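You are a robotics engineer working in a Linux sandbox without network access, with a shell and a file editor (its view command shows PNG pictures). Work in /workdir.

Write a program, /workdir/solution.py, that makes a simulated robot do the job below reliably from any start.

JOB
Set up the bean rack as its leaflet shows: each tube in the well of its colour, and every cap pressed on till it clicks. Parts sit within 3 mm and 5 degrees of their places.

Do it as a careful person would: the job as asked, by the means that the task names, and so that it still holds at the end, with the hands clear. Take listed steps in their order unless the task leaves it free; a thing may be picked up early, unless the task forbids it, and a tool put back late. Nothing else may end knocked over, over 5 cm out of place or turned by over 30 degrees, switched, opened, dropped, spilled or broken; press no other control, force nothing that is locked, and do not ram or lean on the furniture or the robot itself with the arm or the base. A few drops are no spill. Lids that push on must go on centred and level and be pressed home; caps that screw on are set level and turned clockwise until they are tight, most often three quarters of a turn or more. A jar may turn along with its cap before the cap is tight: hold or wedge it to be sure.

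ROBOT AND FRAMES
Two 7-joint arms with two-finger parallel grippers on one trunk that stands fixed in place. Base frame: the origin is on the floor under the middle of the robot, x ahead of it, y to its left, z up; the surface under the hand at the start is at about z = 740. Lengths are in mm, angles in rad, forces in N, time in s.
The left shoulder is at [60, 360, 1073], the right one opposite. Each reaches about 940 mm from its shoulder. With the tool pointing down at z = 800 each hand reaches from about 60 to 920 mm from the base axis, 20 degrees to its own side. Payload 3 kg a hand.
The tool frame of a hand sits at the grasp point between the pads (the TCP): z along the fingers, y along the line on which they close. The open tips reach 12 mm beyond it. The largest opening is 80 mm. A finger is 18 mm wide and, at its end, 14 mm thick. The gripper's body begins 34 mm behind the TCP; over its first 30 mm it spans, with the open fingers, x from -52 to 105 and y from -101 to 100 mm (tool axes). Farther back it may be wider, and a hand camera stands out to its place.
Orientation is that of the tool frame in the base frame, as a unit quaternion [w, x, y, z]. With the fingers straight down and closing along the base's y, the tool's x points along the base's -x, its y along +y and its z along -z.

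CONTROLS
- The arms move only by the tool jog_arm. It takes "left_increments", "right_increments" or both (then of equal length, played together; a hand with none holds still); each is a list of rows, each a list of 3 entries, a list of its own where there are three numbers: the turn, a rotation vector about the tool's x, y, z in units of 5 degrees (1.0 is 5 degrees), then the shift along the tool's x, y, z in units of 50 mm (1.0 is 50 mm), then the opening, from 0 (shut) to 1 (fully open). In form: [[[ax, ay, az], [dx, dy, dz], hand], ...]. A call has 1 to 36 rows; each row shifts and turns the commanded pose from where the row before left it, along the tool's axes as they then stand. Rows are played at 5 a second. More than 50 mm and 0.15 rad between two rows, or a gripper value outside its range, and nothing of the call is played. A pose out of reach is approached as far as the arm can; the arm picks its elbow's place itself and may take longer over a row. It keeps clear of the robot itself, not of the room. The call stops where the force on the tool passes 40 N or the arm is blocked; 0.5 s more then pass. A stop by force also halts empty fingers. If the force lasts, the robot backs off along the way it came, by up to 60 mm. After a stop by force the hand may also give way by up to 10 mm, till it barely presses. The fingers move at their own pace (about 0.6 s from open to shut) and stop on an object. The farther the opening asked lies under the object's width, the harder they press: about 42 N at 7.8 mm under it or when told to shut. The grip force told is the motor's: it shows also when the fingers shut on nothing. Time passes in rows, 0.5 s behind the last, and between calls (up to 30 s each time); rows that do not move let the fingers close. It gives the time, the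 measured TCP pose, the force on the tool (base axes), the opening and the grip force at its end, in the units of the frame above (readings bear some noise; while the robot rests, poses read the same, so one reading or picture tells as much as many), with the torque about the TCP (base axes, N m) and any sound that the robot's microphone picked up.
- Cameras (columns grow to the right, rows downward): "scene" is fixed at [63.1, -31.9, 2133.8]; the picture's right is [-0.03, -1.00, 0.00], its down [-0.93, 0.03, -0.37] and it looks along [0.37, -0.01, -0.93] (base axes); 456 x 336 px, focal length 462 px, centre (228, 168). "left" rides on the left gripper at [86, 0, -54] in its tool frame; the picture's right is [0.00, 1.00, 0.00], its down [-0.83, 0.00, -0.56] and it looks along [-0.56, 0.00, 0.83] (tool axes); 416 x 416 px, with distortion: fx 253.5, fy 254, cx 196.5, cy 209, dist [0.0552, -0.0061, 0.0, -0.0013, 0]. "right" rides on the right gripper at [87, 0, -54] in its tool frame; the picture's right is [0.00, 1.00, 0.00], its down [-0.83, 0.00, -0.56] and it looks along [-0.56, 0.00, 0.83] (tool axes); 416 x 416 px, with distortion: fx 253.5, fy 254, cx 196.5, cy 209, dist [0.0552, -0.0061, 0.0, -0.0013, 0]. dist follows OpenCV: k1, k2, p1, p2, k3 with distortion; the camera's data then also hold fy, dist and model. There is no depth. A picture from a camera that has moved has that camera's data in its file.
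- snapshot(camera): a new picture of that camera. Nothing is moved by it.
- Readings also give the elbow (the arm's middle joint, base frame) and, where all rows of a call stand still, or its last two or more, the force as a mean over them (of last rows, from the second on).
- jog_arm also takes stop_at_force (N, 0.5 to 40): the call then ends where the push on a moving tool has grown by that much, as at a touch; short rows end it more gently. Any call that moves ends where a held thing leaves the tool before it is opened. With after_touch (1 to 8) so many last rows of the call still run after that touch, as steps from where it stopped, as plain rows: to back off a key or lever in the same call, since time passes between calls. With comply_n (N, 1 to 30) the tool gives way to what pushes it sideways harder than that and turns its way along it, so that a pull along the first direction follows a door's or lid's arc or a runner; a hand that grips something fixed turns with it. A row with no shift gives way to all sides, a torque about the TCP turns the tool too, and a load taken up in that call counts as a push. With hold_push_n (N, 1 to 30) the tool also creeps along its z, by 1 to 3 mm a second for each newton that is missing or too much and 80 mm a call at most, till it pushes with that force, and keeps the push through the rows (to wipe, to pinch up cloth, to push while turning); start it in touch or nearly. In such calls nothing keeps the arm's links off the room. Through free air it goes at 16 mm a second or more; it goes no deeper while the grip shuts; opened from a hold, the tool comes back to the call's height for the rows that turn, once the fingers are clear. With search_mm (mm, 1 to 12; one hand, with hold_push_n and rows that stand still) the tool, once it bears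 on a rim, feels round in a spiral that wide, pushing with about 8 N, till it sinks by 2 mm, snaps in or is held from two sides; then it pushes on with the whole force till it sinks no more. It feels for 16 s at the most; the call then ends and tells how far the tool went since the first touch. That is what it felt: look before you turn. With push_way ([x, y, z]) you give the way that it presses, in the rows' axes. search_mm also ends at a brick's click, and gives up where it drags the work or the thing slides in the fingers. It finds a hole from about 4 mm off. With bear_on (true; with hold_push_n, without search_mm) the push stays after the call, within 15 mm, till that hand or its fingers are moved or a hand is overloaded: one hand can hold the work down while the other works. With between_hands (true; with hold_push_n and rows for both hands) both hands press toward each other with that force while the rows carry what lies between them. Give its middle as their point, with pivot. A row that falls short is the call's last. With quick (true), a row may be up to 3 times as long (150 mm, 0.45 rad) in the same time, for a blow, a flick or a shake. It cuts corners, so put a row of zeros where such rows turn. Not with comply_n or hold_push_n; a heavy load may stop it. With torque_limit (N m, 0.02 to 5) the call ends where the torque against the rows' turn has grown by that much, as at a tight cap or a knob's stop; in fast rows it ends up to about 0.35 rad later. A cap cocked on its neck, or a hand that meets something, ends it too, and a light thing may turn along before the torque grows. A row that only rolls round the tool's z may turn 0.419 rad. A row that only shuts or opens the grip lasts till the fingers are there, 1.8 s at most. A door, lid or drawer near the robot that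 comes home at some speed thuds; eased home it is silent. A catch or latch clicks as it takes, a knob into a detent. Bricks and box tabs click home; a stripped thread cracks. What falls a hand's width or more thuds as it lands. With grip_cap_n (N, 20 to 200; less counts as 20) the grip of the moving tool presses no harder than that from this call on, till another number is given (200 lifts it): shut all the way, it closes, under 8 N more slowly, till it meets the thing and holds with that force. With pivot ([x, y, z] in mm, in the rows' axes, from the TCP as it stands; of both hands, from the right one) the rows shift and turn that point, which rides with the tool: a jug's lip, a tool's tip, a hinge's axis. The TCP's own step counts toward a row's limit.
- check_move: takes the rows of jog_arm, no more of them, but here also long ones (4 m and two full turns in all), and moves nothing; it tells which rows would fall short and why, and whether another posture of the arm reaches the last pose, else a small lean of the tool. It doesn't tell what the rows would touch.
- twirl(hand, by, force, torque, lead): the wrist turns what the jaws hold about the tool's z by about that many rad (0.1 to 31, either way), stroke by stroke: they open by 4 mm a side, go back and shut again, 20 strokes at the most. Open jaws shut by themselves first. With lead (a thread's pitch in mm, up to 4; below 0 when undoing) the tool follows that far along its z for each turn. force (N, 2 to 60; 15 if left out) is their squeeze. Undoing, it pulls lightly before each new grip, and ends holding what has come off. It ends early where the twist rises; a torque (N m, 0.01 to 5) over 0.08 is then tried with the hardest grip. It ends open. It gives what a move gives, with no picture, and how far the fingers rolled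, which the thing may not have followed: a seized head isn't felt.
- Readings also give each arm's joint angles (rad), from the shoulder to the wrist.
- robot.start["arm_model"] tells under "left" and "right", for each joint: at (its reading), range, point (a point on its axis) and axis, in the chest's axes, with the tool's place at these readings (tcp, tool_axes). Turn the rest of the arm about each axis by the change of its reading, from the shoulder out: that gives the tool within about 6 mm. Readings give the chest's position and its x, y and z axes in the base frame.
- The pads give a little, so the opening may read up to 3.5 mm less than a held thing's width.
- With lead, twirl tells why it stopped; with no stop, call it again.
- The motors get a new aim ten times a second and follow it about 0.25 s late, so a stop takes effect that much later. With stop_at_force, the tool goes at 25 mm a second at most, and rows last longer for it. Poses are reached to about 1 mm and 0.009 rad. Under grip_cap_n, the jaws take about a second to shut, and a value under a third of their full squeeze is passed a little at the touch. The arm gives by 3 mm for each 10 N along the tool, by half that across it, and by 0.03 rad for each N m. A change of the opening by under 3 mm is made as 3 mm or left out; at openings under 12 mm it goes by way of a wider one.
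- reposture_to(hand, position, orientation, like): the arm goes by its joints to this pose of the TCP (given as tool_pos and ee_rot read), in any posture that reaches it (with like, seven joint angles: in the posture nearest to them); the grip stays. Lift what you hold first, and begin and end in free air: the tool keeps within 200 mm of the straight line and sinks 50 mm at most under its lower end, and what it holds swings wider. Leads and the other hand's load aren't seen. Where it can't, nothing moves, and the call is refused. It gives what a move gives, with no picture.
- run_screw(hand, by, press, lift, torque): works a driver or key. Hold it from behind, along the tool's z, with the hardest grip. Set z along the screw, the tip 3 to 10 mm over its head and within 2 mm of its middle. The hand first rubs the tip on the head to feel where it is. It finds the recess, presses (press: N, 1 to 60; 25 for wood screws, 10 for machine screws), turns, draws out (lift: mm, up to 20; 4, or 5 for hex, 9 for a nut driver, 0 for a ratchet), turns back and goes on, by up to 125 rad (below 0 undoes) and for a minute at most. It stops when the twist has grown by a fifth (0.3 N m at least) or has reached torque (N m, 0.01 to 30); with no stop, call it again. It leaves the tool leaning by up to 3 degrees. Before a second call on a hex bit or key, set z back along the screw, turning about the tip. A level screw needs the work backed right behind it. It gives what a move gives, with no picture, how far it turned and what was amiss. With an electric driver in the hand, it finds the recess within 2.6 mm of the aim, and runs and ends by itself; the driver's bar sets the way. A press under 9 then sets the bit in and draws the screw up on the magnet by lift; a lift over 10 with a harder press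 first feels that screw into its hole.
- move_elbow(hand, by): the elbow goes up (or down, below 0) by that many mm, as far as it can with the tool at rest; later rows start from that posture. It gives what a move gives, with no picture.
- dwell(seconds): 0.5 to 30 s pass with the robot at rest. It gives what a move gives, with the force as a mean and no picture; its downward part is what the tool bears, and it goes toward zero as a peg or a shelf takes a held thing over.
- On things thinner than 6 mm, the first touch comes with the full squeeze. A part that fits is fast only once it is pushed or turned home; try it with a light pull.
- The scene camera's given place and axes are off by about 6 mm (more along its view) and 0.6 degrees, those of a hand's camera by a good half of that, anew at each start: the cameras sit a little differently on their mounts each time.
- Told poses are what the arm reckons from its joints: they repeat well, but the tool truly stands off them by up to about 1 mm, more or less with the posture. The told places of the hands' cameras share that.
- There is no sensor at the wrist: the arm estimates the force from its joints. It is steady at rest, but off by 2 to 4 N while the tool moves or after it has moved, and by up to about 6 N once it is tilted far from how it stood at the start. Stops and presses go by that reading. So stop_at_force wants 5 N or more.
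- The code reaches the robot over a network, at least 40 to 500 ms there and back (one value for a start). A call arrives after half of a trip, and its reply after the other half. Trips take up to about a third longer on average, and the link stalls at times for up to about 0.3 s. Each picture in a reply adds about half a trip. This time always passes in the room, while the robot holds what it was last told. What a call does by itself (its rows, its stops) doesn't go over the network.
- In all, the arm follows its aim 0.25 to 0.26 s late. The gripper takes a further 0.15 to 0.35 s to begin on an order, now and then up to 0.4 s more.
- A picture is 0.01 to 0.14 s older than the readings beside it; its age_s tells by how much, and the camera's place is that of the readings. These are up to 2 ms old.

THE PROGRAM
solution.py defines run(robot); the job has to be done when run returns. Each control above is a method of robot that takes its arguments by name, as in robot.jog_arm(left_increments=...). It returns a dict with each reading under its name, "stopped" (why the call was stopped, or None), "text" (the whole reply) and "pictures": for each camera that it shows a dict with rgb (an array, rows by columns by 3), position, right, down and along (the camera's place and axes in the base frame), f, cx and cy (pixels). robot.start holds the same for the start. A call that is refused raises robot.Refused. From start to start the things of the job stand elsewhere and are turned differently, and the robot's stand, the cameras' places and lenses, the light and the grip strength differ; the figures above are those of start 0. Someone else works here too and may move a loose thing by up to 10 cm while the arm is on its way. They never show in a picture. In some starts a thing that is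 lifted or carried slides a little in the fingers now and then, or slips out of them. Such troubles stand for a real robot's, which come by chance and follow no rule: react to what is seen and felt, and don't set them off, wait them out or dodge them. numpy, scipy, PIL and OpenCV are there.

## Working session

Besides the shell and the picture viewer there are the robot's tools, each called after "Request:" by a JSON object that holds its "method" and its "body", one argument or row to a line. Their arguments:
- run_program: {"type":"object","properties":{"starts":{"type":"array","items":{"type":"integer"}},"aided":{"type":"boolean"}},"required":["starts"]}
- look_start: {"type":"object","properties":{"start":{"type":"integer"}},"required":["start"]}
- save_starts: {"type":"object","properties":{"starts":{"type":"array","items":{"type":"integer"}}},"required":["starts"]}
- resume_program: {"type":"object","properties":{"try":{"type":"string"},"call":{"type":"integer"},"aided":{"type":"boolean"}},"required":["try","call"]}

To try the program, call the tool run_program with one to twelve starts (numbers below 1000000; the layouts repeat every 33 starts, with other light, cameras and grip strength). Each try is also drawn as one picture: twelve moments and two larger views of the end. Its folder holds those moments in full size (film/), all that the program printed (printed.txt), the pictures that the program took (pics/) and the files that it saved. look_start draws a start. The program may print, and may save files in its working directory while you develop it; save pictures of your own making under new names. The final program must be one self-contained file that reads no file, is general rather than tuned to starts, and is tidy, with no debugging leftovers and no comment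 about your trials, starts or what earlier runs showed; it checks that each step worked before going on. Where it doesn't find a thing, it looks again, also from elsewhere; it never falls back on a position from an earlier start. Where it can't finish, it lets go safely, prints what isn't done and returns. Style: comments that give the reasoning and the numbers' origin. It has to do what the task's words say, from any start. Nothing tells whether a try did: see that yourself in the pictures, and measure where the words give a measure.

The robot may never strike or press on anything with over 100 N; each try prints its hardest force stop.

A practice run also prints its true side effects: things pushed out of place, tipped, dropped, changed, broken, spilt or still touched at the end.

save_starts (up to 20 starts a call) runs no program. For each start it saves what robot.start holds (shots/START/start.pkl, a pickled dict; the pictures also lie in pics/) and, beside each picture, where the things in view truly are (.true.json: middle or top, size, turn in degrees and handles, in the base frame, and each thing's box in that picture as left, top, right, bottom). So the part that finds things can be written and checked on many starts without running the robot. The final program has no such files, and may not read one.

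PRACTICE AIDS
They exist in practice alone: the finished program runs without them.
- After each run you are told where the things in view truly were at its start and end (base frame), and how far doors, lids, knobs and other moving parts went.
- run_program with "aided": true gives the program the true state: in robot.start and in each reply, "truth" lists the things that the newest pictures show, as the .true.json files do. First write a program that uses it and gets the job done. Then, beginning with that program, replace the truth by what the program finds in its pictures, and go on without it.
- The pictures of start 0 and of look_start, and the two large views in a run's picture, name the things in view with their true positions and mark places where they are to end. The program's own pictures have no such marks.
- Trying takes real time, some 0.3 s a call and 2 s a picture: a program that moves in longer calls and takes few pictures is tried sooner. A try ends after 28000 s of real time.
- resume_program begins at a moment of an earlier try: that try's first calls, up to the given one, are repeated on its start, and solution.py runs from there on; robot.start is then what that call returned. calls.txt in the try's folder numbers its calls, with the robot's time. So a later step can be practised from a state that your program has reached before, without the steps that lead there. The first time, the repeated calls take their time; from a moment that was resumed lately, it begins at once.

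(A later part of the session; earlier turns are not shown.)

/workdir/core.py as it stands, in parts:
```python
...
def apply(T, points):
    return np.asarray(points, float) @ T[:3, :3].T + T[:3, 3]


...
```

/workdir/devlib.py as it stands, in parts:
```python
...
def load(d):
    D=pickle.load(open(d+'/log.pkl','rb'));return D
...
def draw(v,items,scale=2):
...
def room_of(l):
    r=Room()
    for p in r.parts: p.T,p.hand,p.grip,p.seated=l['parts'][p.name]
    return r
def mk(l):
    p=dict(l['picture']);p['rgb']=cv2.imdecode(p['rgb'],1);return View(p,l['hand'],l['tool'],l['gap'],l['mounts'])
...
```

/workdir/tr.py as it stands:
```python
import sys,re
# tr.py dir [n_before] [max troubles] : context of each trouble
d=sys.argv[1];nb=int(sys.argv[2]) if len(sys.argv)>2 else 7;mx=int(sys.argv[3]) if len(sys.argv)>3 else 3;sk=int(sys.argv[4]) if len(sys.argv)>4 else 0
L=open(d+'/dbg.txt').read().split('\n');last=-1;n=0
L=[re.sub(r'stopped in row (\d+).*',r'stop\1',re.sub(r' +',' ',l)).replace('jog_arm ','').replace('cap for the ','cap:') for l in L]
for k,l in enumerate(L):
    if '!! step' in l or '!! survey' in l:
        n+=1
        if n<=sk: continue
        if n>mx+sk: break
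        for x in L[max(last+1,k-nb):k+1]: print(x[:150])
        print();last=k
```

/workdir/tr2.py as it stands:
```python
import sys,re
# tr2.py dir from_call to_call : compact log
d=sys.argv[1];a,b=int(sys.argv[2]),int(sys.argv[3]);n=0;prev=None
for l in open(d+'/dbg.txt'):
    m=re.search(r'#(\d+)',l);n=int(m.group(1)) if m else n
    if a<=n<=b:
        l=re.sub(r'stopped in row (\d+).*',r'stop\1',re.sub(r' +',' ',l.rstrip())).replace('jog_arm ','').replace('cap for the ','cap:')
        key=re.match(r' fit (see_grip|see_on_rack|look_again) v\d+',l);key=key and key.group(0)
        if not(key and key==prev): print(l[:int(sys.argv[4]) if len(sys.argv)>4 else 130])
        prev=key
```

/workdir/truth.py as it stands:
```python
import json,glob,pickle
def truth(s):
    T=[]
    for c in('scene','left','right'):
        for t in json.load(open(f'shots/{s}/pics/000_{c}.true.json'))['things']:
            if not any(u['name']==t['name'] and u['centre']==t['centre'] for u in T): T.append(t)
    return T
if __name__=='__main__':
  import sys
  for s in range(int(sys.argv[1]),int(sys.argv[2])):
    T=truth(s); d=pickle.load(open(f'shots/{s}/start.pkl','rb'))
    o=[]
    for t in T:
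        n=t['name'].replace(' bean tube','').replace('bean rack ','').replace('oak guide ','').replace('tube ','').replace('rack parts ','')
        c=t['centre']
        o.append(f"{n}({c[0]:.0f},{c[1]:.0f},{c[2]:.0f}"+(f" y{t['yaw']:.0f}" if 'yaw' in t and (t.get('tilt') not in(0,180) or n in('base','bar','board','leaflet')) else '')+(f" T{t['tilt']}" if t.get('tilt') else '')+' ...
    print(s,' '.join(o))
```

Request:
{"method": "run_program", "body": {
  "starts": [112,113,114,115,116,117,118,119,120,121,122],
  "aided": true
}}

```text
start 112: the program ran to its end; ended at 533 s after 246 calls; force stops 0; side effects: none; picture: runs/022_start112/film.png
truly, at the start (base frame, mm): bean rack base middle [772.0, 21.0, 787.0], turned -6.0 degrees; oak guide bar middle [571.0, -47.0, 770.0], turned -90.0 degrees; red bean tube middle [567.0, 210.0, 804.0], turned -168.0 degrees; yellow bean tube middle [688.0, -79.0, 803.0], turned -44.0 degrees; green bean tube middle [473.0, 63.0, 788.0], turned 131.0 degrees; blue bean tube middle [831.0, 277.0, 755.0], turned 125.0 degrees; purple bean tube middle [678.0, 239.0, 803.0], turned -115.0 degrees; tube cap middle [526.0, -318.0, 765.0], turned -95.0 degrees; tube cap middle [736.0, -333.0, 765.0], turned 79.0 degrees; tube cap middle [503.0, -155.0, 758.0], turned -119.0 degrees; tube cap middle [711.0, -273.0, 765.0], turned -3.0 degrees; tube cap middle [581.0, -255.0, 765.0], turned 52.0 degrees; rack parts board middle [646.0, -48.0, 752.0], turned -90.0 degrees; bean rack leaflet middle [917.0, -353.0, 873.0], turned -90.0 degrees; red napkin middle [603.0, -529.0, 748.0], its own corners [[572.0, -402.0, 741.0], [641.0, -584.0, 754.0], [619.0, -482.0, 755.0], [730.0, -535.0, 749.0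]], 36% lying open
truly, at the end (base frame, mm): bean rack base middle [336.0, 4.0, 772.0], turned -90.0 degrees; oak guide bar middle [342.0, 5.0, 797.0], turned -90.0 degrees; red bean tube middle [342.0, 105.0, 800.0], turned 161.0 degrees; yellow bean tube middle [341.0, 55.0, 800.0], turned -14.0 degrees; green bean tube middle [342.0, 5.0, 800.0], turned 130.0 degrees; blue bean tube middle [342.0, -45.0, 800.0], turned -63.0 degrees; purple bean tube middle [342.0, -95.0, 800.0], turned -130.0 degrees; tube cap middle [342.0, -95.0, 842.0], turned -65.0 degrees; tube cap middle [341.0, 55.0, 842.0], turned -160.0 degrees; tube cap middle [342.0, 105.0, 842.0], turned -50.0 degrees; tube cap middle [342.0, 5.0, 842.0], turned 42.0 degrees; tube cap middle [342.0, -45.0, 842.0], turned 81.0 degrees
The rack is set up, and all five caps have clicked.

start 113: the program ran to its end; ended at 803 s after 337 calls; force stops 0; side effects: none; picture: runs/022_start113/film.png
truly, at the start (base frame, mm): bean rack base middle [749.0, 2.0, 788.0], turned -89.0 degrees; oak guide bar middle [615.0, 1.0, 770.0], turned -89.0 degrees; red bean tube middle [673.0, 213.0, 804.0], turned 73.0 degrees; yellow bean tube middle [888.0, 199.0, 755.0], turned -92.0 degrees; green bean tube middle [485.0, 176.0, 755.0], turned -92.0 degrees; blue bean tube middle [871.0, 277.0, 755.0], turned -91.0 degrees; purple bean tube middle [770.0, 210.0, 803.0], turned 12.0 degrees; tube cap middle [715.0, -272.0, 765.0], turned 69.0 degrees; tube cap middle [549.0, -99.0, 758.0], turned -138.0 degrees; tube cap middle [758.0, -179.0, 765.0], turned 61.0 degrees; tube cap middle [569.0, -275.0, 765.0], turned 115.0 degrees; tube cap middle [568.0, -183.0, 765.0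], turned 44.0 degrees; rack parts board middle [690.0, 1.0, 752.0], turned -89.0 degrees; bean rack leaflet middle [943.0, -268.0, 873.0], turned -90.0 degrees
truly, at the end (base frame, mm): bean rack base middle [381.0, -2.0, 772.0], turned -90.0 degrees; oak guide bar middle [387.0, -2.0, 797.0], turned -89.0 degrees; red bean tube middle [386.0, 98.0, 800.0], turned 41.0 degrees; yellow bean tube middle [386.0, 48.0, 800.0], turned -154.0 degrees; green bean tube middle [387.0, -1.0, 800.0], turned -78.0 degrees; blue bean tube middle [388.0, -51.0, 800.0], turned -129.0 degrees; purple bean tube middle [389.0, -102.0, 800.0], turned -18.0 degrees; tube cap middle [386.0, 48.0, 842.0], turned 101.0 degrees; tube cap middle [386.0, 98.0, 842.0], turned 169.0 degrees; tube cap middle [388.0, -51.0, 842.0], turned -75.0 degrees; tube cap middle [387.0, -1.0, 842.0], turned 147.0 degrees; tube cap middle [389.0, -102.0, 842.0], turned 75.0 degrees; red napkin middle [653.0, -479.0, 748.0], its own corners [[622.0, -352.0, 741.0], [691.0, -534.0, 754.0], [669.0, -432.0, 755.0], [780.0, -485.0, 749.0]], 36% lying open
Looking again, as the cap for the yellow tube has left the fingers
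The rack is set up, and all five caps have clicked.

start 114: the program ran to its end; ended at 621 s after 280 calls; force stops 0; side effects: none; picture: runs/022_start114/film.png
truly, at the start (base frame, mm): bean rack base middle [758.0, 173.0, 788.0], turned -89.0 degrees; oak guide bar middle [565.0, 100.0, 770.0], turned -90.0 degrees; red bean tube middle [443.0, 169.0, 755.0], turned 91.0 degrees; yellow bean tube middle [726.0, 450.0, 755.0], turned 5.0 degrees; green bean tube middle [621.0, 253.0, 804.0], turned -6.0 degrees; blue bean tube middle [626.0, 125.0, 804.0], turned -152.0 degrees; purple bean tube middle [434.0, 105.0, 755.0], turned -91.0 degrees; tube cap middle [506.0, -189.0, 757.0], turned 89.0 degrees; tube cap middle [678.0, -125.0, 765.0], turned 3.0 degrees; tube cap middle [465.0, -33.0, 749.0], turned -78.0 degrees; tube cap middle [561.0, -170.0, 765.0], turned 31.0 degrees; tube cap middle [616.0, -83.0, 765.0], turned -101.0 degrees; rack parts board middle [640.0, 100.0, 752.0], turned -90.0 degrees
truly, at the end (base frame, mm): bean rack base middle [313.0, 0.0, 772.0], turned -90.0 degrees; oak guide bar middle [319.0, 1.0, 797.0], turned -90.0 degrees; red bean tube middle [318.0, 100.0, 800.0], turned 117.0 degrees; yellow bean tube middle [319.0, 50.0, 800.0], turned 169.0 degrees; green bean tube middle [318.0, 1.0, 800.0], turned -50.0 degrees; blue bean tube middle [319.0, -49.0, 800.0], turned 166.0 degrees; purple bean tube middle [318.0, -100.0, 800.0], turned -55.0 degrees; tube cap middle [318.0, 100.0, 842.0], turned 153.0 degrees; tube cap middle [319.0, 50.0, 842.0], turned 49.0 degrees; tube cap middle [318.0, -100.0, 842.0], turned -11.0 degrees; tube cap middle [319.0, -49.0, 842.0], turned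 62.0 degrees; tube cap middle [318.0, 1.0, 842.0], turned -70.0 degrees; red napkin middle [603.0, -379.0, 748.0], its own corners [[572.0, -252.0, 741.0], [641.0, -434.0, 754.0], [619.0, -332.0, 755.0], [730.0, -385.0, 749.0]], 36% lying open
The rack is set up, and all five caps have clicked.

start 115: the program ran to its end; ended at 577 s after 267 calls; force stops 0; side effects: none; picture: runs/022_start115/film.png
truly, at the start (base frame, mm): bean rack base middle [735.0, 1.0, 788.0], turned 93.0 degrees; oak guide bar middle [565.0, -50.0, 770.0], turned -90.0 degrees; red bean tube middle [541.0, 268.0, 788.0], turned 148.0 degrees; yellow bean tube middle [441.0, -31.0, 755.0], turned -92.0 degrees; green bean tube middle [477.0, 62.0, 788.0], turned 64.0 degrees; blue bean tube middle [629.0, 48.0, 804.0], turned -103.0 degrees; purple bean tube middle [831.0, 216.0, 755.0], turned -84.0 degrees; tube cap middle [497.0, -102.0, 758.0], turned -68.0 degrees; tube cap middle [517.0, -345.0, 758.0], turned 58.0 degrees; tube cap middle [623.0, -240.0, 765.0], turned 60.0 degrees; tube cap middle [711.0, -309.0, 765.0], turned 89.0 degrees; tube cap middle [527.0, -241.0, 765.0], turned -91.0 degrees; bean rack leaflet middle [909.0, -275.0, 873.0], turned -92.0 degrees; rack parts board middle [640.0, -50.0, 752.0], turned -90.0 degrees; red napkin middle [603.0, -529.0, 748.0], its own corners [[572.0, -402.0, 741.0], [641.0, -584.0, 754.0], [619.0, -482.0, 755.0], [730.0, -535.0, 749.0]], 36% lying open
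truly, at the end (base frame, mm): bean rack base middle [312.0, 1.0, 772.0], turned 90.0 degrees; oak guide bar middle [306.0, 1.0, 797.0], turned -91.0 degrees; red bean tube middle [304.0, -98.0, 800.0], turned 101.0 degrees; yellow bean tube middle [306.0, -49.0, 800.0], turned -169.0 degrees; green bean tube middle [305.0, 2.0, 800.0], turned 33.0 degrees; blue bean tube middle [307.0, 51.0, 800.0], turned -120.0 degrees; purple bean tube middle [307.0, 102.0, 800.0], turned 176.0 degrees; tube cap middle [304.0, -98.0, 842.0], turned -123.0 degrees; tube cap middle [306.0, -49.0, 842.0], turned 98.0 degrees; tube cap middle [307.0, 51.0, 842.0], turned 104.0 degrees; tube cap middle [305.0, 2.0, 842.0], turned 149.0 degrees; tube cap middle [307.0, 102.0, 842.0], turned -46.0 degrees
The rack is set up, and all five caps have clicked.

start 116: the program ran to its end; ended at 670 s after 318 calls; force stops 0; side effects: none; picture: runs/022_start116/film.png
truly, at the start (base frame, mm): bean rack base middle [791.0, -37.0, 788.0], turned 98.0 degrees; oak guide bar middle [615.0, -50.0, 770.0], turned -90.0 degrees; red bean tube middle [512.0, 91.0, 788.0], turned -147.0 degrees; yellow bean tube middle [498.0, -73.0, 755.0], turned 89.0 degrees; green bean tube middle [666.0, 255.0, 788.0], turned -26.0 degrees; blue bean tube middle [784.0, 305.0, 755.0], turned -1.0 degrees; purple bean tube middle [723.0, 214.0, 803.0], turned 0.0 degrees; tube cap middle [775.0, -240.0, 765.0], turned 90.0 degrees; tube cap middle [548.0, -146.0, 758.0], turned 81.0 degrees; tube cap middle [618.0, -238.0, 765.0], turned 44.0 degrees; tube cap middle [701.0, -229.0, 765.0], turned -39.0 degrees; tube cap middle [583.0, -308.0, 765.0], turned 129.0 degrees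; red napkin middle [653.0, -529.0, 748.0], its own corners [[622.0, -402.0, 741.0], [691.0, -584.0, 754.0], [669.0, -482.0, 755.0], [780.0, -535.0, 749.0]], 36% lying open; rack parts board middle [690.0, -50.0, 752.0], turned -90.0 degrees
truly, at the end (base frame, mm): bean rack base middle [391.0, -1.0, 772.0], turned 90.0 degrees; oak guide bar middle [385.0, 0.0, 797.0], turned -90.0 degrees; red bean tube middle [385.0, -101.0, 800.0], turned -177.0 degrees; yellow bean tube middle [386.0, -50.0, 800.0], turned -56.0 degrees; green bean tube middle [386.0, 0.0, 800.0], turned -117.0 degrees; blue bean tube middle [385.0, 50.0, 800.0], turned -26.0 degrees; purple bean tube middle [385.0, 100.0, 800.0], turned -32.0 degrees; tube cap middle [386.0, 0.0, 842.0], turned 135.0 degrees; tube cap middle [385.0, -101.0, 842.0], turned 123.0 degrees; tube cap middle [385.0, 50.0, 842.0], turned 74.0 degrees; tube cap middle [385.0, 100.0, 842.0], turned 5.0 degrees; tube cap middle [386.0, -50.0, 842.0], turned 173.0 degrees
Looking again, as the blue tube does not seem to sit right
The rack is set up, and all five caps have clicked.

start 117: the program ran to its end; ended at 473 s after 234 calls; force stops 0; side effects: none; picture: runs/022_start117/film.png
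truly, at the start (base frame, mm): bean rack base middle [733.0, 40.0, 788.0], turned -88.0 degrees; oak guide bar middle [565.0, 50.0, 770.0], turned -90.0 degrees; red bean tube middle [494.0, 320.0, 788.0], turned -117.0 degrees; yellow bean tube middle [736.0, 322.0, 803.0], turned -44.0 degrees; green bean tube middle [461.0, 260.0, 788.0], turned 54.0 degrees; blue bean tube middle [644.0, 161.0, 803.0], turned -119.0 degrees; purple bean tube middle [716.0, 266.0, 803.0], turned -134.0 degrees; tube cap middle [497.0, -217.0, 758.0], turned 19.0 degrees; tube cap middle [637.0, -226.0, 765.0], turned 167.0 degrees; tube cap middle [620.0, -104.0, 765.0], turned 179.0 degrees; tube cap middle [498.0, -51.0, 758.0], turned -93.0 degrees; tube cap middle [652.0, 103.0, 765.0], turned 77.0 degrees; bean rack leaflet middle [910.0, -220.0, 873.0], turned -90.0 degrees; rack parts board middle [640.0, 50.0, 752.0], turned -90.0 degrees; red napkin middle [603.0, -429.0, 748.0], its own corners [[572.0, -302.0, 741.0], [641.0, -484.0, 754.0], [619.0, -382.0, 755.0], [730.0, -435.0, 749.0]], 36% lying open
truly, at the end (base frame, mm): bean rack base middle [330.0, -1.0, 772.0], turned -90.0 degrees; oak guide bar middle [336.0, -1.0, 797.0], turned -90.0 degrees; red bean tube middle [337.0, 100.0, 800.0], turned -133.0 degrees; yellow bean tube middle [335.0, 49.0, 800.0], turned -58.0 degrees; green bean tube middle [336.0, 0.0, 800.0], turned 24.0 degrees; blue bean tube middle [336.0, -50.0, 800.0], turned -180.0 degrees; purple bean tube middle [337.0, -100.0, 800.0], turned 180.0 degrees; tube cap middle [335.0, 49.0, 842.0], turned 88.0 degrees; tube cap middle [337.0, 100.0, 842.0], turned -158.0 degrees; tube cap middle [336.0, -50.0, 842.0], turned -166.0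 degrees; tube cap middle [336.0, 0.0, 842.0], turned -154.0 degrees; tube cap middle [337.0, -100.0, 842.0], turned 47.0 degrees; red napkin middle [603.0, -429.0, 748.0], its own corners [[572.0, -302.0, 741.0], [641.0, -484.0, 754.0], [619.0, -382.0, 755.0], [730.0, -435.0, 749.0]], 36% lying open
The rack is set up, and all five caps have clicked.

start 118: the program ran to its end; ended at 490 s after 249 calls; force stops 0; side effects: none; picture: runs/022_start118/film.png
truly, at the start (base frame, mm): bean rack base middle [699.0, 100.0, 788.0], turned -90.0 degrees; oak guide bar middle [565.0, 100.0, 770.0], turned -90.0 degrees; red bean tube middle [524.0, 310.0, 804.0], turned -64.0 degrees; yellow bean tube middle [762.0, 371.0, 803.0], turned 176.0 degrees; green bean tube middle [589.0, 410.0, 788.0], turned 33.0 degrees; blue bean tube middle [655.0, 276.0, 803.0], turned 6.0 degrees; purple bean tube middle [840.0, 260.0, 755.0], turned 87.0 degrees; tube cap middle [498.0, -78.0, 758.0], turned 92.0 degrees; tube cap middle [455.0, -154.0, 749.0], turned 107.0 degrees; tube cap middle [713.0, -101.0, 765.0], turned 28.0 degrees; tube cap middle [736.0, -189.0, 765.0], turned -77.0 degrees; tube cap middle [637.0, -80.0, 765.0], turned 152.0 degrees; bean rack leaflet middle [895.0, -175.0, 873.0], turned -87.0 degrees; red napkin middle [603.0, -379.0, 748.0], its own corners [[572.0, -252.0, 741.0], [641.0, -434.0, 754.0], [619.0, -332.0, 755.0], [730.0, -385.0, 749.0]], 36% lying open; rack parts board middle [640.0, 100.0, 752.0], turned -90.0 degrees
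truly, at the end (base frame, mm): bean rack base middle [329.0, 0.0, 772.0], turned -90.0 degrees; oak guide bar middle [336.0, 0.0, 797.0], turned -90.0 degrees; red bean tube middle [336.0, 101.0, 800.0], turned -111.0 degrees; yellow bean tube middle [336.0, 51.0, 800.0], turned 84.0 degrees; green bean tube middle [335.0, 0.0, 800.0], turned 16.0 degrees; blue bean tube middle [336.0, -50.0, 800.0], turned -37.0 degrees; purple bean tube middle [336.0, -99.0, 800.0], turned -40.0 degrees; tube cap middle [336.0, 101.0, 842.0], turned 45.0 degrees; tube cap middle [335.0, 0.0, 842.0], turned -20.0 degrees; tube cap middle [336.0, -99.0, 842.0], turned 75.0 degrees; tube cap middle [336.0, 51.0, 842.0], turned -2.0 degrees; tube cap middle [336.0, -50.0, 842.0], turned 171.0 degrees; red napkin middle [603.0, -379.0, 748.0], its own corners [[572.0, -252.0, 741.0], [641.0, -434.0, 754.0], [619.0, -332.0, 755.0], [730.0, -385.0, 749.0]], 36% lying open
The rack is set up, and all five caps have clicked.

start 119: the program ran to its end; ended at 725 s after 348 calls; force stops 0; side effects: none; picture: runs/022_start119/film.png
truly, at the start (base frame, mm): bean rack base middle [718.0, 50.0, 788.0], turned -86.0 degrees; oak guide bar middle [565.0, 0.0, 770.0], turned -90.0 degrees; red bean tube middle [521.0, 350.0, 755.0], turned 1.0 degrees; yellow bean tube middle [752.0, 224.0, 803.0], turned 83.0 degrees; green bean tube middle [430.0, 171.0, 755.0], turned -87.0 degrees; blue bean tube middle [836.0, 285.0, 755.0], turned -89.0 degrees; purple bean tube middle [673.0, 353.0, 755.0], turned 178.0 degrees; tube cap middle [690.0, -262.0, 765.0], turned -93.0 degrees; tube cap middle [629.0, -179.0, 765.0], turned -162.0 degrees; tube cap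 middle [578.0, -348.0, 750.0], turned -143.0 degrees; tube cap middle [621.0, -43.0, 765.0], turned -91.0 degrees; tube cap middle [458.0, -269.0, 749.0], turned 92.0 degrees; rack parts board middle [640.0, 0.0, 752.0], turned -90.0 degrees; bean rack leaflet middle [895.0, -241.0, 873.0], turned -89.0 degrees
truly, at the end (base frame, mm): bean rack base middle [325.0, 2.0, 772.0], turned -90.0 degrees; oak guide bar middle [331.0, 2.0, 797.0], turned -90.0 degrees; red bean tube middle [330.0, 102.0, 800.0], turned -161.0 degrees; yellow bean tube middle [330.0, 52.0, 800.0], turned 35.0 degrees; green bean tube middle [331.0, 2.0, 800.0], turned -33.0 degrees; blue bean tube middle [331.0, -49.0, 800.0], turned 117.0 degrees; purple bean tube middle [331.0, -98.0, 800.0], turned -33.0 degrees; tube cap middle [330.0, 102.0, 842.0], turned -48.0 degrees; tube cap middle [330.0, 52.0, 842.0], turned -118.0 degrees; tube cap middle [331.0, -49.0, 842.0], turned 159.0 degrees; tube cap middle [331.0, 2.0, 842.0], turned -61.0 degrees; tube cap middle [331.0, -98.0, 842.0], turned 150.0 degrees; red napkin middle [603.0, -479.0, 748.0], its own corners [[571.0, -351.0, 741.0], [641.0, -534.0, 754.0], [619.0, -432.0, 755.0], [730.0, -485.0, 749.0]], 36% lying open
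Looking again, as the base has left the fingers
The rack is set up, and all five caps have clicked.

start 120: the program ran to its end; ended at 590 s after 310 calls; force stops 0; side effects: none; picture: runs/022_start120/film.png
truly, at the start (base frame, mm): bean rack base middle [722.0, 39.0, 788.0], turned 96.0 degrees; oak guide bar middle [564.0, 21.0, 770.0], turned -89.0 degrees; red bean tube middle [441.0, 186.0, 755.0], turned -92.0 degrees; yellow bean tube middle [753.0, 219.0, 803.0], turned -116.0 degrees; green bean tube middle [490.0, 73.0, 788.0], turned -119.0 degrees; blue bean tube middle [655.0, 282.0, 803.0], turned -180.0 degrees; purple bean tube middle [760.0, 274.0, 803.0], turned 70.0 degrees; tube cap middle [608.0, -217.0, 765.0], turned -17.0 degrees; tube cap middle [732.0, -280.0, 758.0], turned -155.0 degrees; tube cap middle [624.0, -111.0, 765.0], turned -167.0 degrees; tube cap middle [495.0, 20.0, 758.0], turned -82.0 degrees; tube cap middle [534.0, -202.0, 765.0], turned 148.0 degrees; rack parts board middle [639.0, 22.0, 752.0], turned -89.0 degrees; bean rack leaflet middle [898.0, -330.0, 873.0], turned -92.0 degrees; red napkin middle [603.0, -479.0, 748.0], its own corners [[572.0, -352.0, 741.0], [641.0, -534.0, 754.0], [619.0, -432.0, 755.0], [730.0, -485.0, 749.0]], 36% lying open
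truly, at the end (base frame, mm): bean rack base middle [338.0, -5.0, 772.0], turned 90.0 degrees; oak guide bar middle [333.0, -5.0, 797.0], turned -90.0 degrees; red bean tube middle [334.0, -105.0, 800.0], turned 19.0 degrees; yellow bean tube middle [333.0, -56.0, 800.0], turned -129.0 degrees; green bean tube middle [333.0, -6.0, 800.0], turned -102.0 degrees; blue bean tube middle [332.0, 45.0, 800.0], turned 136.0 degrees; purple bean tube middle [332.0, 95.0, 800.0], turned 117.0 degrees; tube cap middle [333.0, -56.0, 842.0], turned 13.0 degrees; tube cap middle [332.0, 45.0, 842.0], turned -163.0 degrees; tube cap middle [333.0, -6.0, 842.0], turned -151.0 degrees; tube cap middle [334.0, -105.0, 842.0], turned -111.0 degrees; tube cap middle [332.0, 95.0, 842.0], turned -167.0 degrees; red napkin middle [603.0, -479.0, 748.0], its own corners [[572.0, -352.0, 741.0], [641.0, -534.0, 754.0], [619.0, -432.0, 755.0], [730.0, -485.0, 749.0]], 36% lying open
Looking again, as the purple tube has left the fingers
The rack is set up, and all five caps have clicked.

start 121: the program ran to its end; ended at 748 s after 334 calls; force stops 0; side effects: none; picture: runs/022_start121/film.png
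truly, at the start (base frame, mm): bean rack base middle [801.0, 89.0, 788.0], turned -89.0 degrees; oak guide bar middle [667.0, 87.0, 770.0], turned -89.0 degrees; red bean tube middle [548.0, 312.0, 755.0], turned 99.0 degrees; yellow bean tube middle [827.0, 357.0, 803.0], turned 94.0 degrees; green bean tube middle [722.0, 203.0, 804.0], turned -20.0 degrees; blue bean tube middle [736.0, 448.0, 755.0], turned -176.0 degrees; purple bean tube middle [746.0, 284.0, 803.0], turned -80.0 degrees; tube cap middle [713.0, -105.0, 765.0], turned 83.0 degrees; tube cap middle [755.0, -194.0, 765.0], turned 169.0 degrees; tube cap middle [835.0, -175.0, 765.0], turned -163.0 degrees; tube cap middle [631.0, -116.0, 765.0], turned -83.0 degrees; tube cap middle [720.0, 117.0, 765.0], turned 2.0 degrees; red napkin middle [703.0, -379.0, 748.0], its own corners [[672.0, -252.0, 741.0], [741.0, -434.0, 754.0], [719.0, -332.0, 755.0], [830.0, -385.0, 749.0]], 36% lying open; rack parts board middle [742.0, 88.0, 752.0], turned -89.0 degrees
truly, at the end (base frame, mm): bean rack base middle [433.0, 7.0, 772.0], turned -89.0 degrees; oak guide bar middle [440.0, 7.0, 797.0], turned -89.0 degrees; red bean tube middle [437.0, 108.0, 800.0], turned -123.0 degrees; yellow bean tube middle [438.0, 57.0, 800.0], turned 50.0 degrees; green bean tube middle [440.0, 7.0, 800.0], turned -51.0 degrees; blue bean tube middle [440.0, -43.0, 800.0], turned -78.0 degrees; purple bean tube middle [442.0, -93.0, 800.0], turned -123.0 degrees; tube cap middle [440.0, 7.0, 842.0], turned 113.0 degrees; tube cap middle [438.0, 57.0, 842.0], turned 169.0 degrees; tube cap middle [437.0, 108.0, 842.0], turned -101.0 degrees; tube cap middle [440.0, -43.0, 842.0], turned -51.0 degrees; tube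 cap middle [442.0, -93.0, 842.0], turned -28.0 degrees; red napkin middle [703.0, -379.0, 748.0], its own corners [[672.0, -252.0, 741.0], [741.0, -434.0, 754.0], [719.0, -332.0, 755.0], [830.0, -385.0, 749.0]], 36% lying open
Looking again, as the base has left the fingers
Looking again, as the fingers missed the cap for the blue tube
The rack is set up, and all five caps have clicked.

start 122: the program ran to its end; ended at 535 s after 227 calls; force stops 0; side effects: none; picture: runs/022_start122/film.png
truly, at the start (base frame, mm): bean rack base middle [688.0, 14.0, 788.0], turned -91.0 degrees; oak guide bar middle [554.0, 17.0, 770.0], turned -91.0 degrees; red bean tube middle [483.0, 151.0, 788.0], turned 74.0 degrees; yellow bean tube middle [750.0, 213.0, 803.0], turned -162.0 degrees; green bean tube middle [537.0, 228.0, 804.0], turned 158.0 degrees; blue bean tube middle [755.0, 298.0, 803.0], turned 1.0 degrees; purple bean tube middle [699.0, 248.0, 803.0], turned -126.0 degrees; tube cap middle [709.0, -177.0, 765.0], turned 89.0 degrees; tube cap middle [672.0, -290.0, 757.0], turned -108.0 degrees; tube cap middle [657.0, -185.0, 765.0], turned 87.0 degrees; tube cap middle [535.0, -287.0, 757.0], turned -130.0 degrees; tube cap middle [571.0, -175.0, 765.0], turned -36.0 degrees; rack parts board middle [629.0, 15.0, 752.0], turned -91.0 degrees; bean rack leaflet middle [891.0, -270.0, 873.0], turned -93.0 degrees; red napkin middle [603.0, -479.0, 748.0], its own corners [[572.0, -352.0, 741.0], [641.0, -534.0, 754.0], [619.0, -432.0, 755.0], [730.0, -485.0, 749.0]], 36% lying open
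truly, at the end (base frame, mm): bean rack base middle [317.0, -3.0, 772.0], turned -91.0 degrees; oak guide bar middle [323.0, -3.0, 797.0], turned -91.0 degrees; red bean tube middle [325.0, 97.0, 800.0], turned 55.0 degrees; yellow bean tube middle [324.0, 48.0, 800.0], turned 149.0 degrees; green bean tube middle [322.0, -2.0, 800.0], turned 125.0 degrees; blue bean tube middle [322.0, -53.0, 800.0], turned -105.0 degrees; purple bean tube middle [321.0, -103.0, 800.0], turned -173.0 degrees; tube cap middle [322.0, -53.0, 842.0], turned 118.0 degrees; tube cap middle [324.0, 48.0, 842.0], turned -89.0 degrees; tube cap middle [322.0, -2.0, 842.0], turned 145.0 degrees; tube cap middle [325.0, 97.0, 842.0], turned -94.0 degrees; tube cap middle [321.0, -103.0, 842.0], turned -9.0 degrees; red napkin middle [603.0, -479.0, 748.0], its own corners [[572.0, -352.0, 741.0], [641.0, -534.0, 754.0], [619.0, -432.0, 755.0], [730.0, -485.0, 749.0]], 36% lying open; bean rack leaflet middle [891.0, -270.0, 873.0], turned -93.0 degrees
The rack is set up, and all five caps have clicked.
```

```bash
cd /workdir && for s in 113 116 119 120 121; do echo "== $s"; python3 tr.py runs/022_start$s 9 3; done | cut -c1-160
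```

```text
== 113
 fit see_on_rack v47 d[-0.3 1.1 2.6] r[-0.6 -1.5 0. ] sh0.81 n58
 fit see_on_rack v47 d[-0.3 1.1 -1.4] r[-0.6 -1.6 0. ] sh0.83 n58
 fit see_on_rack v47 d[-0.3 1.1 -6.3] r[-0.7 -1.6 0. ] sh0.83 n58
 fit see_on_rack v47 d[ -0.3 1.1 -11.3] r[-0.7 -1.6 0. ] sh0.83 n58
#205 t498 step cap:yellow tube
 hollow look_again -0.07
 #207 t504 close_on cap:yellow tube right [ 759. -179.1 769.1] y60 l0
 gap 35.2 grip [0.2 0. 4.9] q [ 0.3 0.9 -0. 1.4 0. 0.8 -0.8]
 #212 right [413.4 31.2 898.8] F[-1.1 2.3 0.4] gap0.0 thud stop17
 !! step Trouble('the cap:yellow tube has left the fingers')

== 116
 fit see_grip v35 d[-10.1 0.6 -2.3] r[ 0. -17.9 0. ] sh0.37 n65
 fit see_grip v35 d[ 0.5 0.6 -0.9] r[-0.3 -0.5 0.1] sh0.18 n71
 fit see_grip v35 d[-14.7 0.5 7.7] r[ -0.1 -10.4 0. ] sh0.37 n68
 fit see_grip v35 d[-7.9 0.5 5.4] r[ 0. -21.8 -0. ] sh0.73 n62
 fit see_grip v35 d[-1.6 0.5 5.1] r[ -0.1 -18.5 0. ] sh0.50 n66
 fit see_grip v35 d[-17.5 0.6 8.8] r[ -0.2 -19.6 0.1] sh0.75 n63
 fit see_seat v35 d[-0.3 -1. -0.1] r[-0. -0. -0.1] sh0.61 n74
 #139 t308 lower blue tube
 -> True left [ 0.8 -0.4 -6.2] [386. 48.4 827.3] y90 l1
 !! step Trouble('the blue tube does not seem to sit right')

== 119
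#0 t0 survey
 bas[723 50 776]z1.0 gui[564 0 775]z1.0 red[520 351 755]z-0.0 yel[751 225 804]z1.0 gre[429 171 755]z-0.0 blu[835 285 755]z-0.0 pur[672 353 755]z-0.0 c
#30 t56 step base
 #33 t86 close_on base left [723.9 50.8 784.4] y-86 l0
 gap 46.0 grip [-0.3 0. 3.6] q [ 0.3 1. 0.2 1.4 -0.2 0.8 -1. ]
 SHORT left [722.4 51.8 782.4] y-86 l0 wanted [723.9 50.8 791.4] y-86 l0 [ 0.3 1. 0.2 1.4 -0.2 0.8 -1. ]
 #40 left [723.5 51.3 832.2] F[ 0.3 -0.2 -1. ] gap19.1 stop3
 !! step Trouble('the base has left the fingers')

== 120
 -> True left [ 0.2 -0.1 -0.3] [332.1 42.9 831.4] y-90 l0
 fit see_on_rack v34 d[-0.4 0.1 2.9] r[0.6 1. 0. ] sh0.73 n64
 fit see_on_rack v34 d[-0.4 0.1 -1. ] r[0.6 1. 0. ] sh0.73 n64
 fit see_on_rack v34 d[-0.4 0.1 -6. ] r[0.6 1. 0. ] sh0.73 n64
 fit see_on_rack v34 d[ -0.4 0.1 -11. ] r[0.6 1. 0. ] sh0.73 n64
#132 t268 step purple tube
 #134 t273 close_on purple tube left [761. 275.1 835.1] y-0 l0
 gap 29.8 grip [-0.2 0. 33.4] q [ 0. 0.8 0.1 1.5 -0.1 0.8 0.2]
 #139 left [404.2 124.2 898.4] F[ 1.5 -0.8 -1.5] gap0.0 stop16
 !! step Trouble('the purple tube has left the fingers')

== 121
#0 t0 survey
 bas[807 90 775]z1.0 gui[667 87 775]z1.0 red[547 313 755]z-0.0 yel[827 359 804]z1.0 gre[723 204 804]z1.0 blu[734 447 755]z-0.0 pur[746 285 804]z1.0 ca
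#30 t64 step base
 #33 t90 close_on base left [807.5 91.3 784.6] y-89 l6
 #36 left [807.3 91.7 781.5] F[-0.7 -0.1 2. ] gap58.0 stop6
 gap 45.8 grip [-1. 0. 6.9] q [ 0.2 1.2 0.3 0.9 -0.2 1. -1.2]
 SHORT left [807.1 91.7 788. ] y-89 l6 wanted [807.3 91.7 794.5] y-89 l6 [ 0.2 1.2 0.3 0.9 -0.2 1. -1.2]
 #40 left [584. 40.8 897.3] F[-1.3 -0.4 1.1] gap0.0 stop20
 !! step Trouble('the base has left the fingers')

 fit see_on_rack v63 d[1.1 0.7 3. ] r[-1.4 -0.2 -0. ] sh0.91 n58
 fit see_on_rack v63 d[ 1.1 0.7 -1. ] r[-1.4 -0.2 -0. ] sh0.91 n58
 fit see_on_rack v63 d[ 1.1 0.7 -6. ] r[-1.4 -0.2 -0. ] sh0.91 n58
 fit see_on_rack v63 d[ 1.1 0.7 -11. ] r[-1.4 -0.2 -0. ] sh0.91 n58
#253 t576 step cap:blue tube
 hollow look_again -0.08
 #255 t580 close_on cap:blue tube right [ 630.6 -114.9 769.8] y75 l0
 #257 right [ 631.8 -114.9 786.1] F[1.6 1.1 3.1] gap48.4 stop8
 !! close_on Trouble('the fingers missed the cap:blue tube')
 !! step Trouble('the fingers missed the cap:blue tube')
```

```bash
cd /workdir && python3 tr2.py runs/022_start121 250 262 170; echo; python3 tr2.py runs/022_start116 128 146 170;  echo; grep -h "has left the fingers" runs/01[789]_*/printed.txt runs/02*/printed.txt | sed 's/for the .* tube//; s/\(red\|yellow\|green\|blue\|purple\) //' | sort | uniq -c; ls -d runs/01[789]_* runs/02* | wc -l
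```

```text
 #250 right [438.8 8.4 846.8] F[ 1.1 -0.9 1.7] gap35.4
 fit see_on_rack v63 d[1.1 0.7 3. ] r[-1.4 -0.2 -0. ] sh0.91 n58
#253 t576 step cap:blue tube
 hollow look_again -0.08
 #255 t580 close_on cap:blue tube right [ 630.6 -114.9 769.8] y75 l0
 #257 right [ 631.8 -114.9 786.1] F[1.6 1.1 3.1] gap48.4 stop8
 !! close_on Trouble('the fingers missed the cap:blue tube')
 !! step Trouble('the fingers missed the cap:blue tube')
#258 t586 survey

 #130 t289 close_on blue tube right [482.4 -24.3 898.3] y97 l53
 gap 29.4 grip [ 0.2 0. 32.6] q [ 0.6 0.2 0. 2.4 2.1 0.5 -3. ]
 #137 reposture_to left [ 604.8 330. 1170. ] F[-0.7 -1.4 0.6] gap80.0
 -> True
 fit see_grip v35 d[0.7 0.6 0.2] r[-0.1 0.2 -0. ] sh0.67 n63
 fit see_seat v35 d[-0.3 -1. -0.1] r[-0. -0. -0.1] sh0.61 n74
 #139 t308 lower blue tube
 -> True left [ 0.8 -0.4 -6.2] [386. 48.4 827.3] y90 l1
 !! step Trouble('the blue tube does not seem to sit right')
#145 t322 survey

     11 Looking again, as the base has left the fingers
     11 Looking again, as the cap  has left the fingers
      7 Looking again, as the guide bar has left the fingers
     22 Looking again, as the tube has left the fingers
66
```

```bash
cd /workdir && cat > t33.py <<'E'
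from devlib import *
# t33.py DIR views... : pictures with the outlines the program believed
d=sys.argv[1];L=load(d)['log'];ims=[]
for i in map(int,sys.argv[2:]):
    l=L[i];v=mk(l);r=room_of(l);items=[]
    for p in r.parts:
        T=(l['tool'] if p.hand==l['hand'] else L[i-1]['tool'])@p.grip if p.hand else p.T
        if T is not None and (p.hand or not p.seated): items.append((p.outline,T))
    im=draw(v,items,2);cv2.putText(im,f"{i} {l['tag']} #{l['call']}",(5,20),0,.7,(0,255,255),2);ims.append(im)
    print(i,l['tag'],[(t['name'][:8],np.round(t['centre']).tolist(),t['tilt']) for t in (l['truth'] or []) if np.linalg.norm(np.array(t['centre'])-apply(l['tool'],(0,0,60)))<75])
cv2.imwrite('m.png',np.hstack(ims))
E
python3 t33.py runs/022_start121 64 && cp m.png m1.png; python3 t33.py runs/022_start116 35 36; grep -n "v64" runs/022_start121/dbg.txt; sed -n '/#139 t308/,/#175/p' runs/022_start116/dbg.txt | cut -c1-250 | head -20
```

```text
64 approach [('tube cap', [631.0, -116.0, 765.0], 0)]
35 line_up [('oak guid', [385.0, -1.0, 797.0], 0), ('green be', [385.0, 0.0, 800.0], 0), ('blue bea', [385.0, 50.0, 884.0], 179)]
36 release [('oak guid', [385.0, -1.0, 797.0], 0), ('green be', [385.0, 0.0, 800.0], 0), ('blue bea', [386.0, 49.0, 799.0], 180)]
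  #139 t308 lower blue tube
    -> True left [ 0.8 -0.4 -6.2] [386.   48.4 827.3] y90 l1
  !! step Trouble('the blue tube does not seem to sit right')
#145 t322 survey
    #147 reposture_to right [ 604.7 -329.6 1169.9] F[-0.1 -1.1 -0.7] gap80.0  
  #176 t386 check_seats
    fit check_seats v52 d[ 0.4  0.4 -0.5] r[-0.6  0.1 -0. ] sh0.68 n47
    fit check_seats v52 d[-0.3  1.   0.4] r[-0.7  0.6 -0. ] sh0.68 n65
    fit check_seats v52 d[-0.7  0.5 -0.6] r[-0.3  0.4 -0. ] sh0.62 n66
    fit see_on_rack v52 d[ 0.1 -0.2  0.5] r[ 0.1 -0.   0. ] sh0.16 n89
    fit see_on_rack v52 d[ 0.1 -0.2 -3.5] r[ 0.1 -0.   0. ] sh0.16 n89
    fit see_on_rack v52 d[0.1 0.3 3.3] r[-0.1  0.3 -0. ] sh0.12 n81
    fit see_on_rack v52 d[-0.3 -0.1  8. ] r[ 0.2 -0.4  0. ] sh0.19 n75
    fit see_on_rack v52 d[-0.4  0.1 -7.8] r[-0.  -0.4 -0. ] sh0.32 n78
    fit see_on_rack v52 d[ -0.3  -0.1 -11.1] r[ 0.1 -0.1  0. ] sh0.23 n74
    fit see_on_rack v52 d[-0.4 -1.9 -8.3] r[-0.2  0.3 -0. ] sh0.34 n67
    fit see_on_rack v52 d[ -0.5  -1.8 -13.1] r[-0.4  0.1 -0. ] sh0.33 n67
    fit see_on_rack v52 d[ 3.2 -4.2 -9.2] r[-8.4  9.9  0.2] sh0.39 n67
    fit see_on_rack v52 d[ 24.1  -4.2 -22.9] r[ -9.2 -39.9  -1.9] sh0.36 n75
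    fit see_on_rack v52 d[ 0.9 -0.2 -4.7] r[-0.1  0.  -0. ] sh0.42 n117
```

View /workdir/m.png

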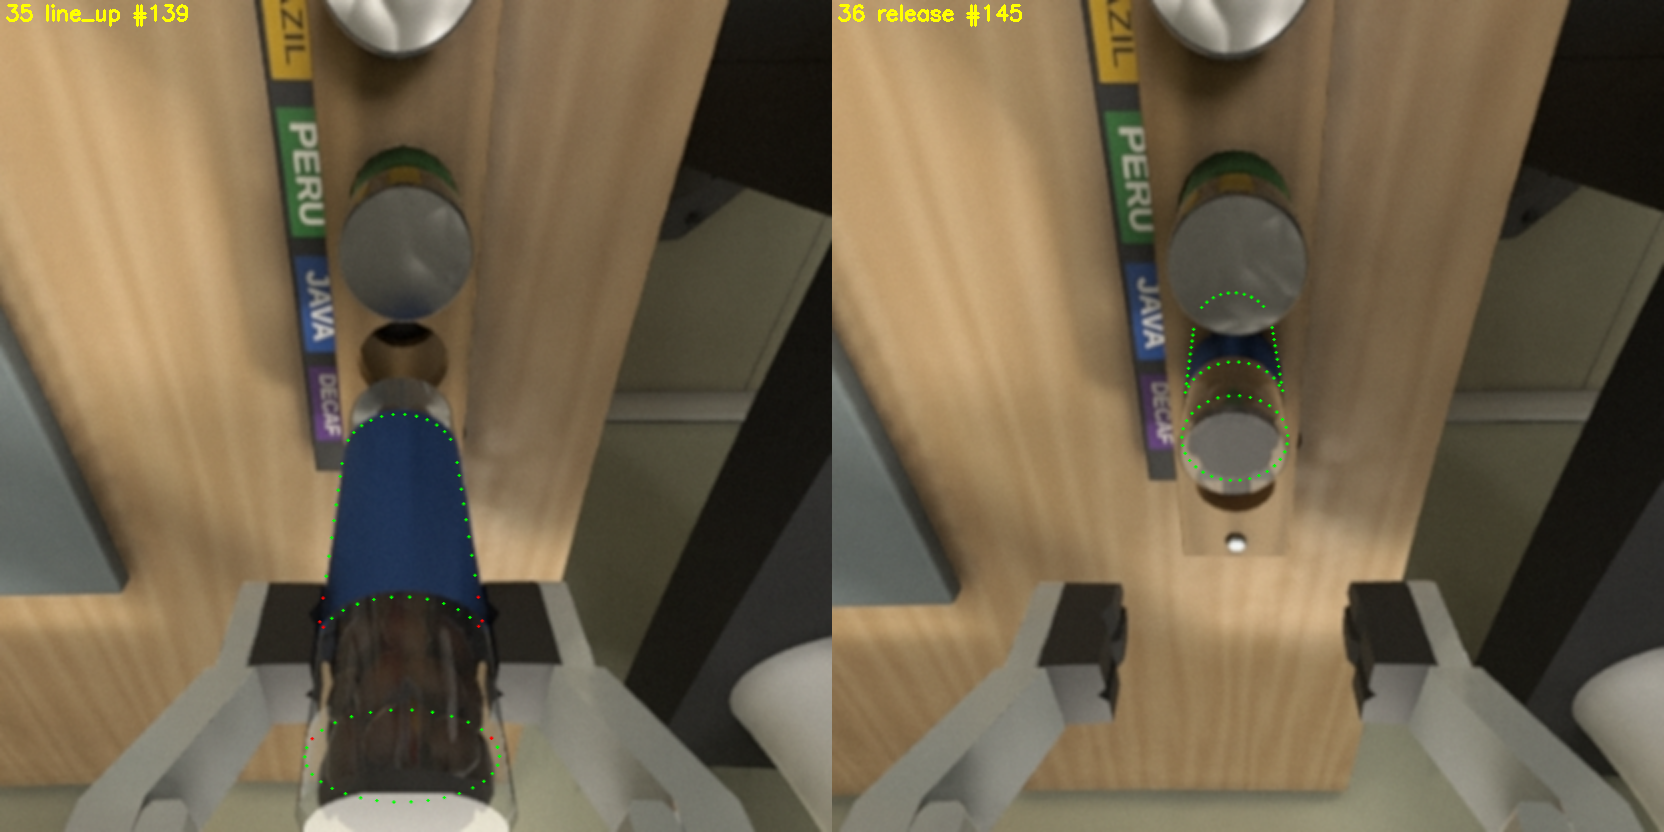

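View /workdir/m1.png

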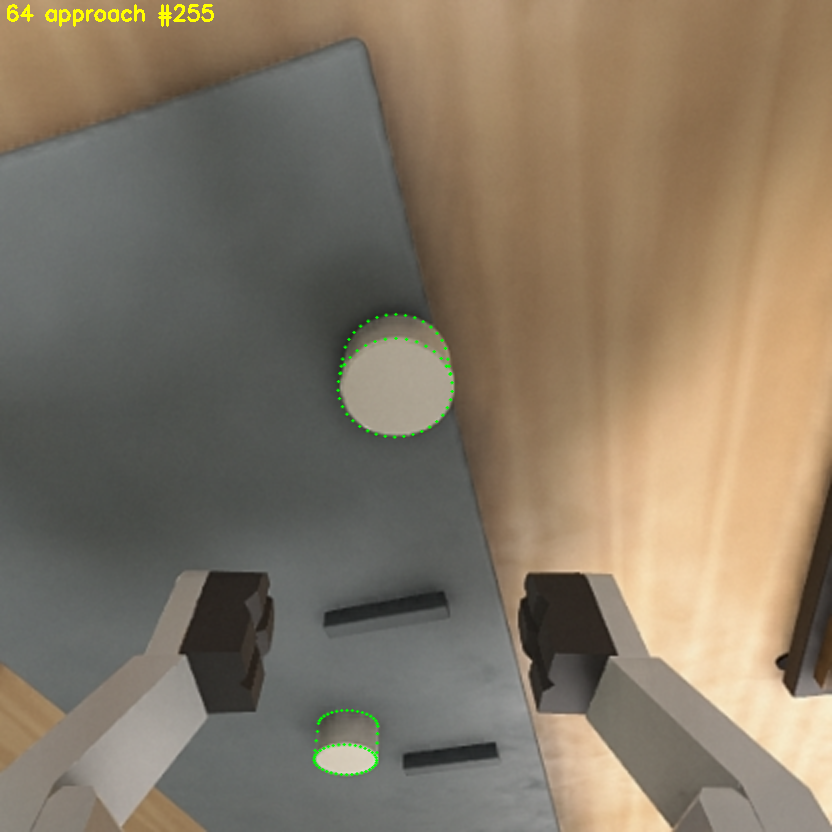

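```bash
cd /workdir && python3 - <<'E'
from devlib import *
L=load('runs/022_start121')['log']
for i in range(62,82):
    l=L[i];print(i,l['tag'],l['call'],[np.round(t['centre']).tolist() for t in (l['truth'] or []) if t['name']=='tube cap' and t['centre'][2]<800])
E
python3 tr2.py runs/022_start116 120 131 170; python3 t33.py runs/022_start116 32 34
```

```text
62 line_up 243 [[631.0, -116.0, 765.0], [720.0, 117.0, 765.0]]
63 release 253 [[631.0, -116.0, 765.0], [720.0, 117.0, 765.0]]
64 approach 255 [[631.0, -116.0, 765.0], [720.0, 117.0, 765.0]]
65 tour 261 [[680.0, -140.0, 765.0], [720.0, 117.0, 765.0]]
66 tour 263 [[680.0, -140.0, 765.0], [720.0, 117.0, 765.0]]
67 tour 265 [[680.0, -140.0, 765.0], [720.0, 117.0, 765.0]]
68 tour 267 [[680.0, -140.0, 765.0], [720.0, 117.0, 765.0]]
69 tour 269 [[680.0, -140.0, 765.0], [720.0, 117.0, 765.0]]
70 tour 271 [[680.0, -140.0, 765.0], [720.0, 117.0, 765.0]]
71 tour 273 [[680.0, -140.0, 765.0], [720.0, 117.0, 765.0]]
72 tour 276 [[680.0, -140.0, 765.0], [720.0, 117.0, 765.0]]
73 tour 278 [[680.0, -140.0, 765.0], [720.0, 117.0, 765.0]]
74 tour 280 [[680.0, -140.0, 765.0], [720.0, 117.0, 765.0]]
75 tour 282 [[680.0, -140.0, 765.0], [720.0, 117.0, 765.0]]
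76 tour 284 [[680.0, -140.0, 765.0], [720.0, 117.0, 765.0]]
77 tour 286 [[680.0, -140.0, 765.0], [720.0, 117.0, 765.0]]
78 tour 288 [[680.0, -140.0, 765.0], [720.0, 117.0, 765.0]]
79 tour 290 [[720.0, 117.0, 765.0]]
80 tour 292 [[680.0, -140.0, 765.0], [720.0, 117.0, 765.0]]
81 approach 294 [[680.0, -140.0, 765.0], [720.0, 117.0, 765.0]]
#120 t266 step blue tube
 #122 t271 close_on blue tube left [783.6 312.3 754.6] y-91 l0
 gap 28.4 grip [1.1 0. 1.5] q [ 0.2 1. -0.1 1.4 0.1 0.8 -1.6]
 #126 t279 hand_over blue tube
 fit see_grip v33 d[-0.3 -0.1 -0.6] r[ 0. 0.1 -0. ] sh0.60 n10
 fit see_grip v34 d[ 0.5 -0.3 -0.1] r[-0.1 -0.3 -0. ] sh0.58 n50
 foil True
 #130 t289 close_on blue tube right [482.4 -24.3 898.3] y97 l53
 gap 29.4 grip [ 0.2 0. 32.6] q [ 0.6 0.2 0. 2.4 2.1 0.5 -3. ]
32 approach [('blue bea', [784.0, 305.0, 755.0], 90)]
34 see_offer [('blue bea', [489.0, -6.0, 883.0], 128)]
```

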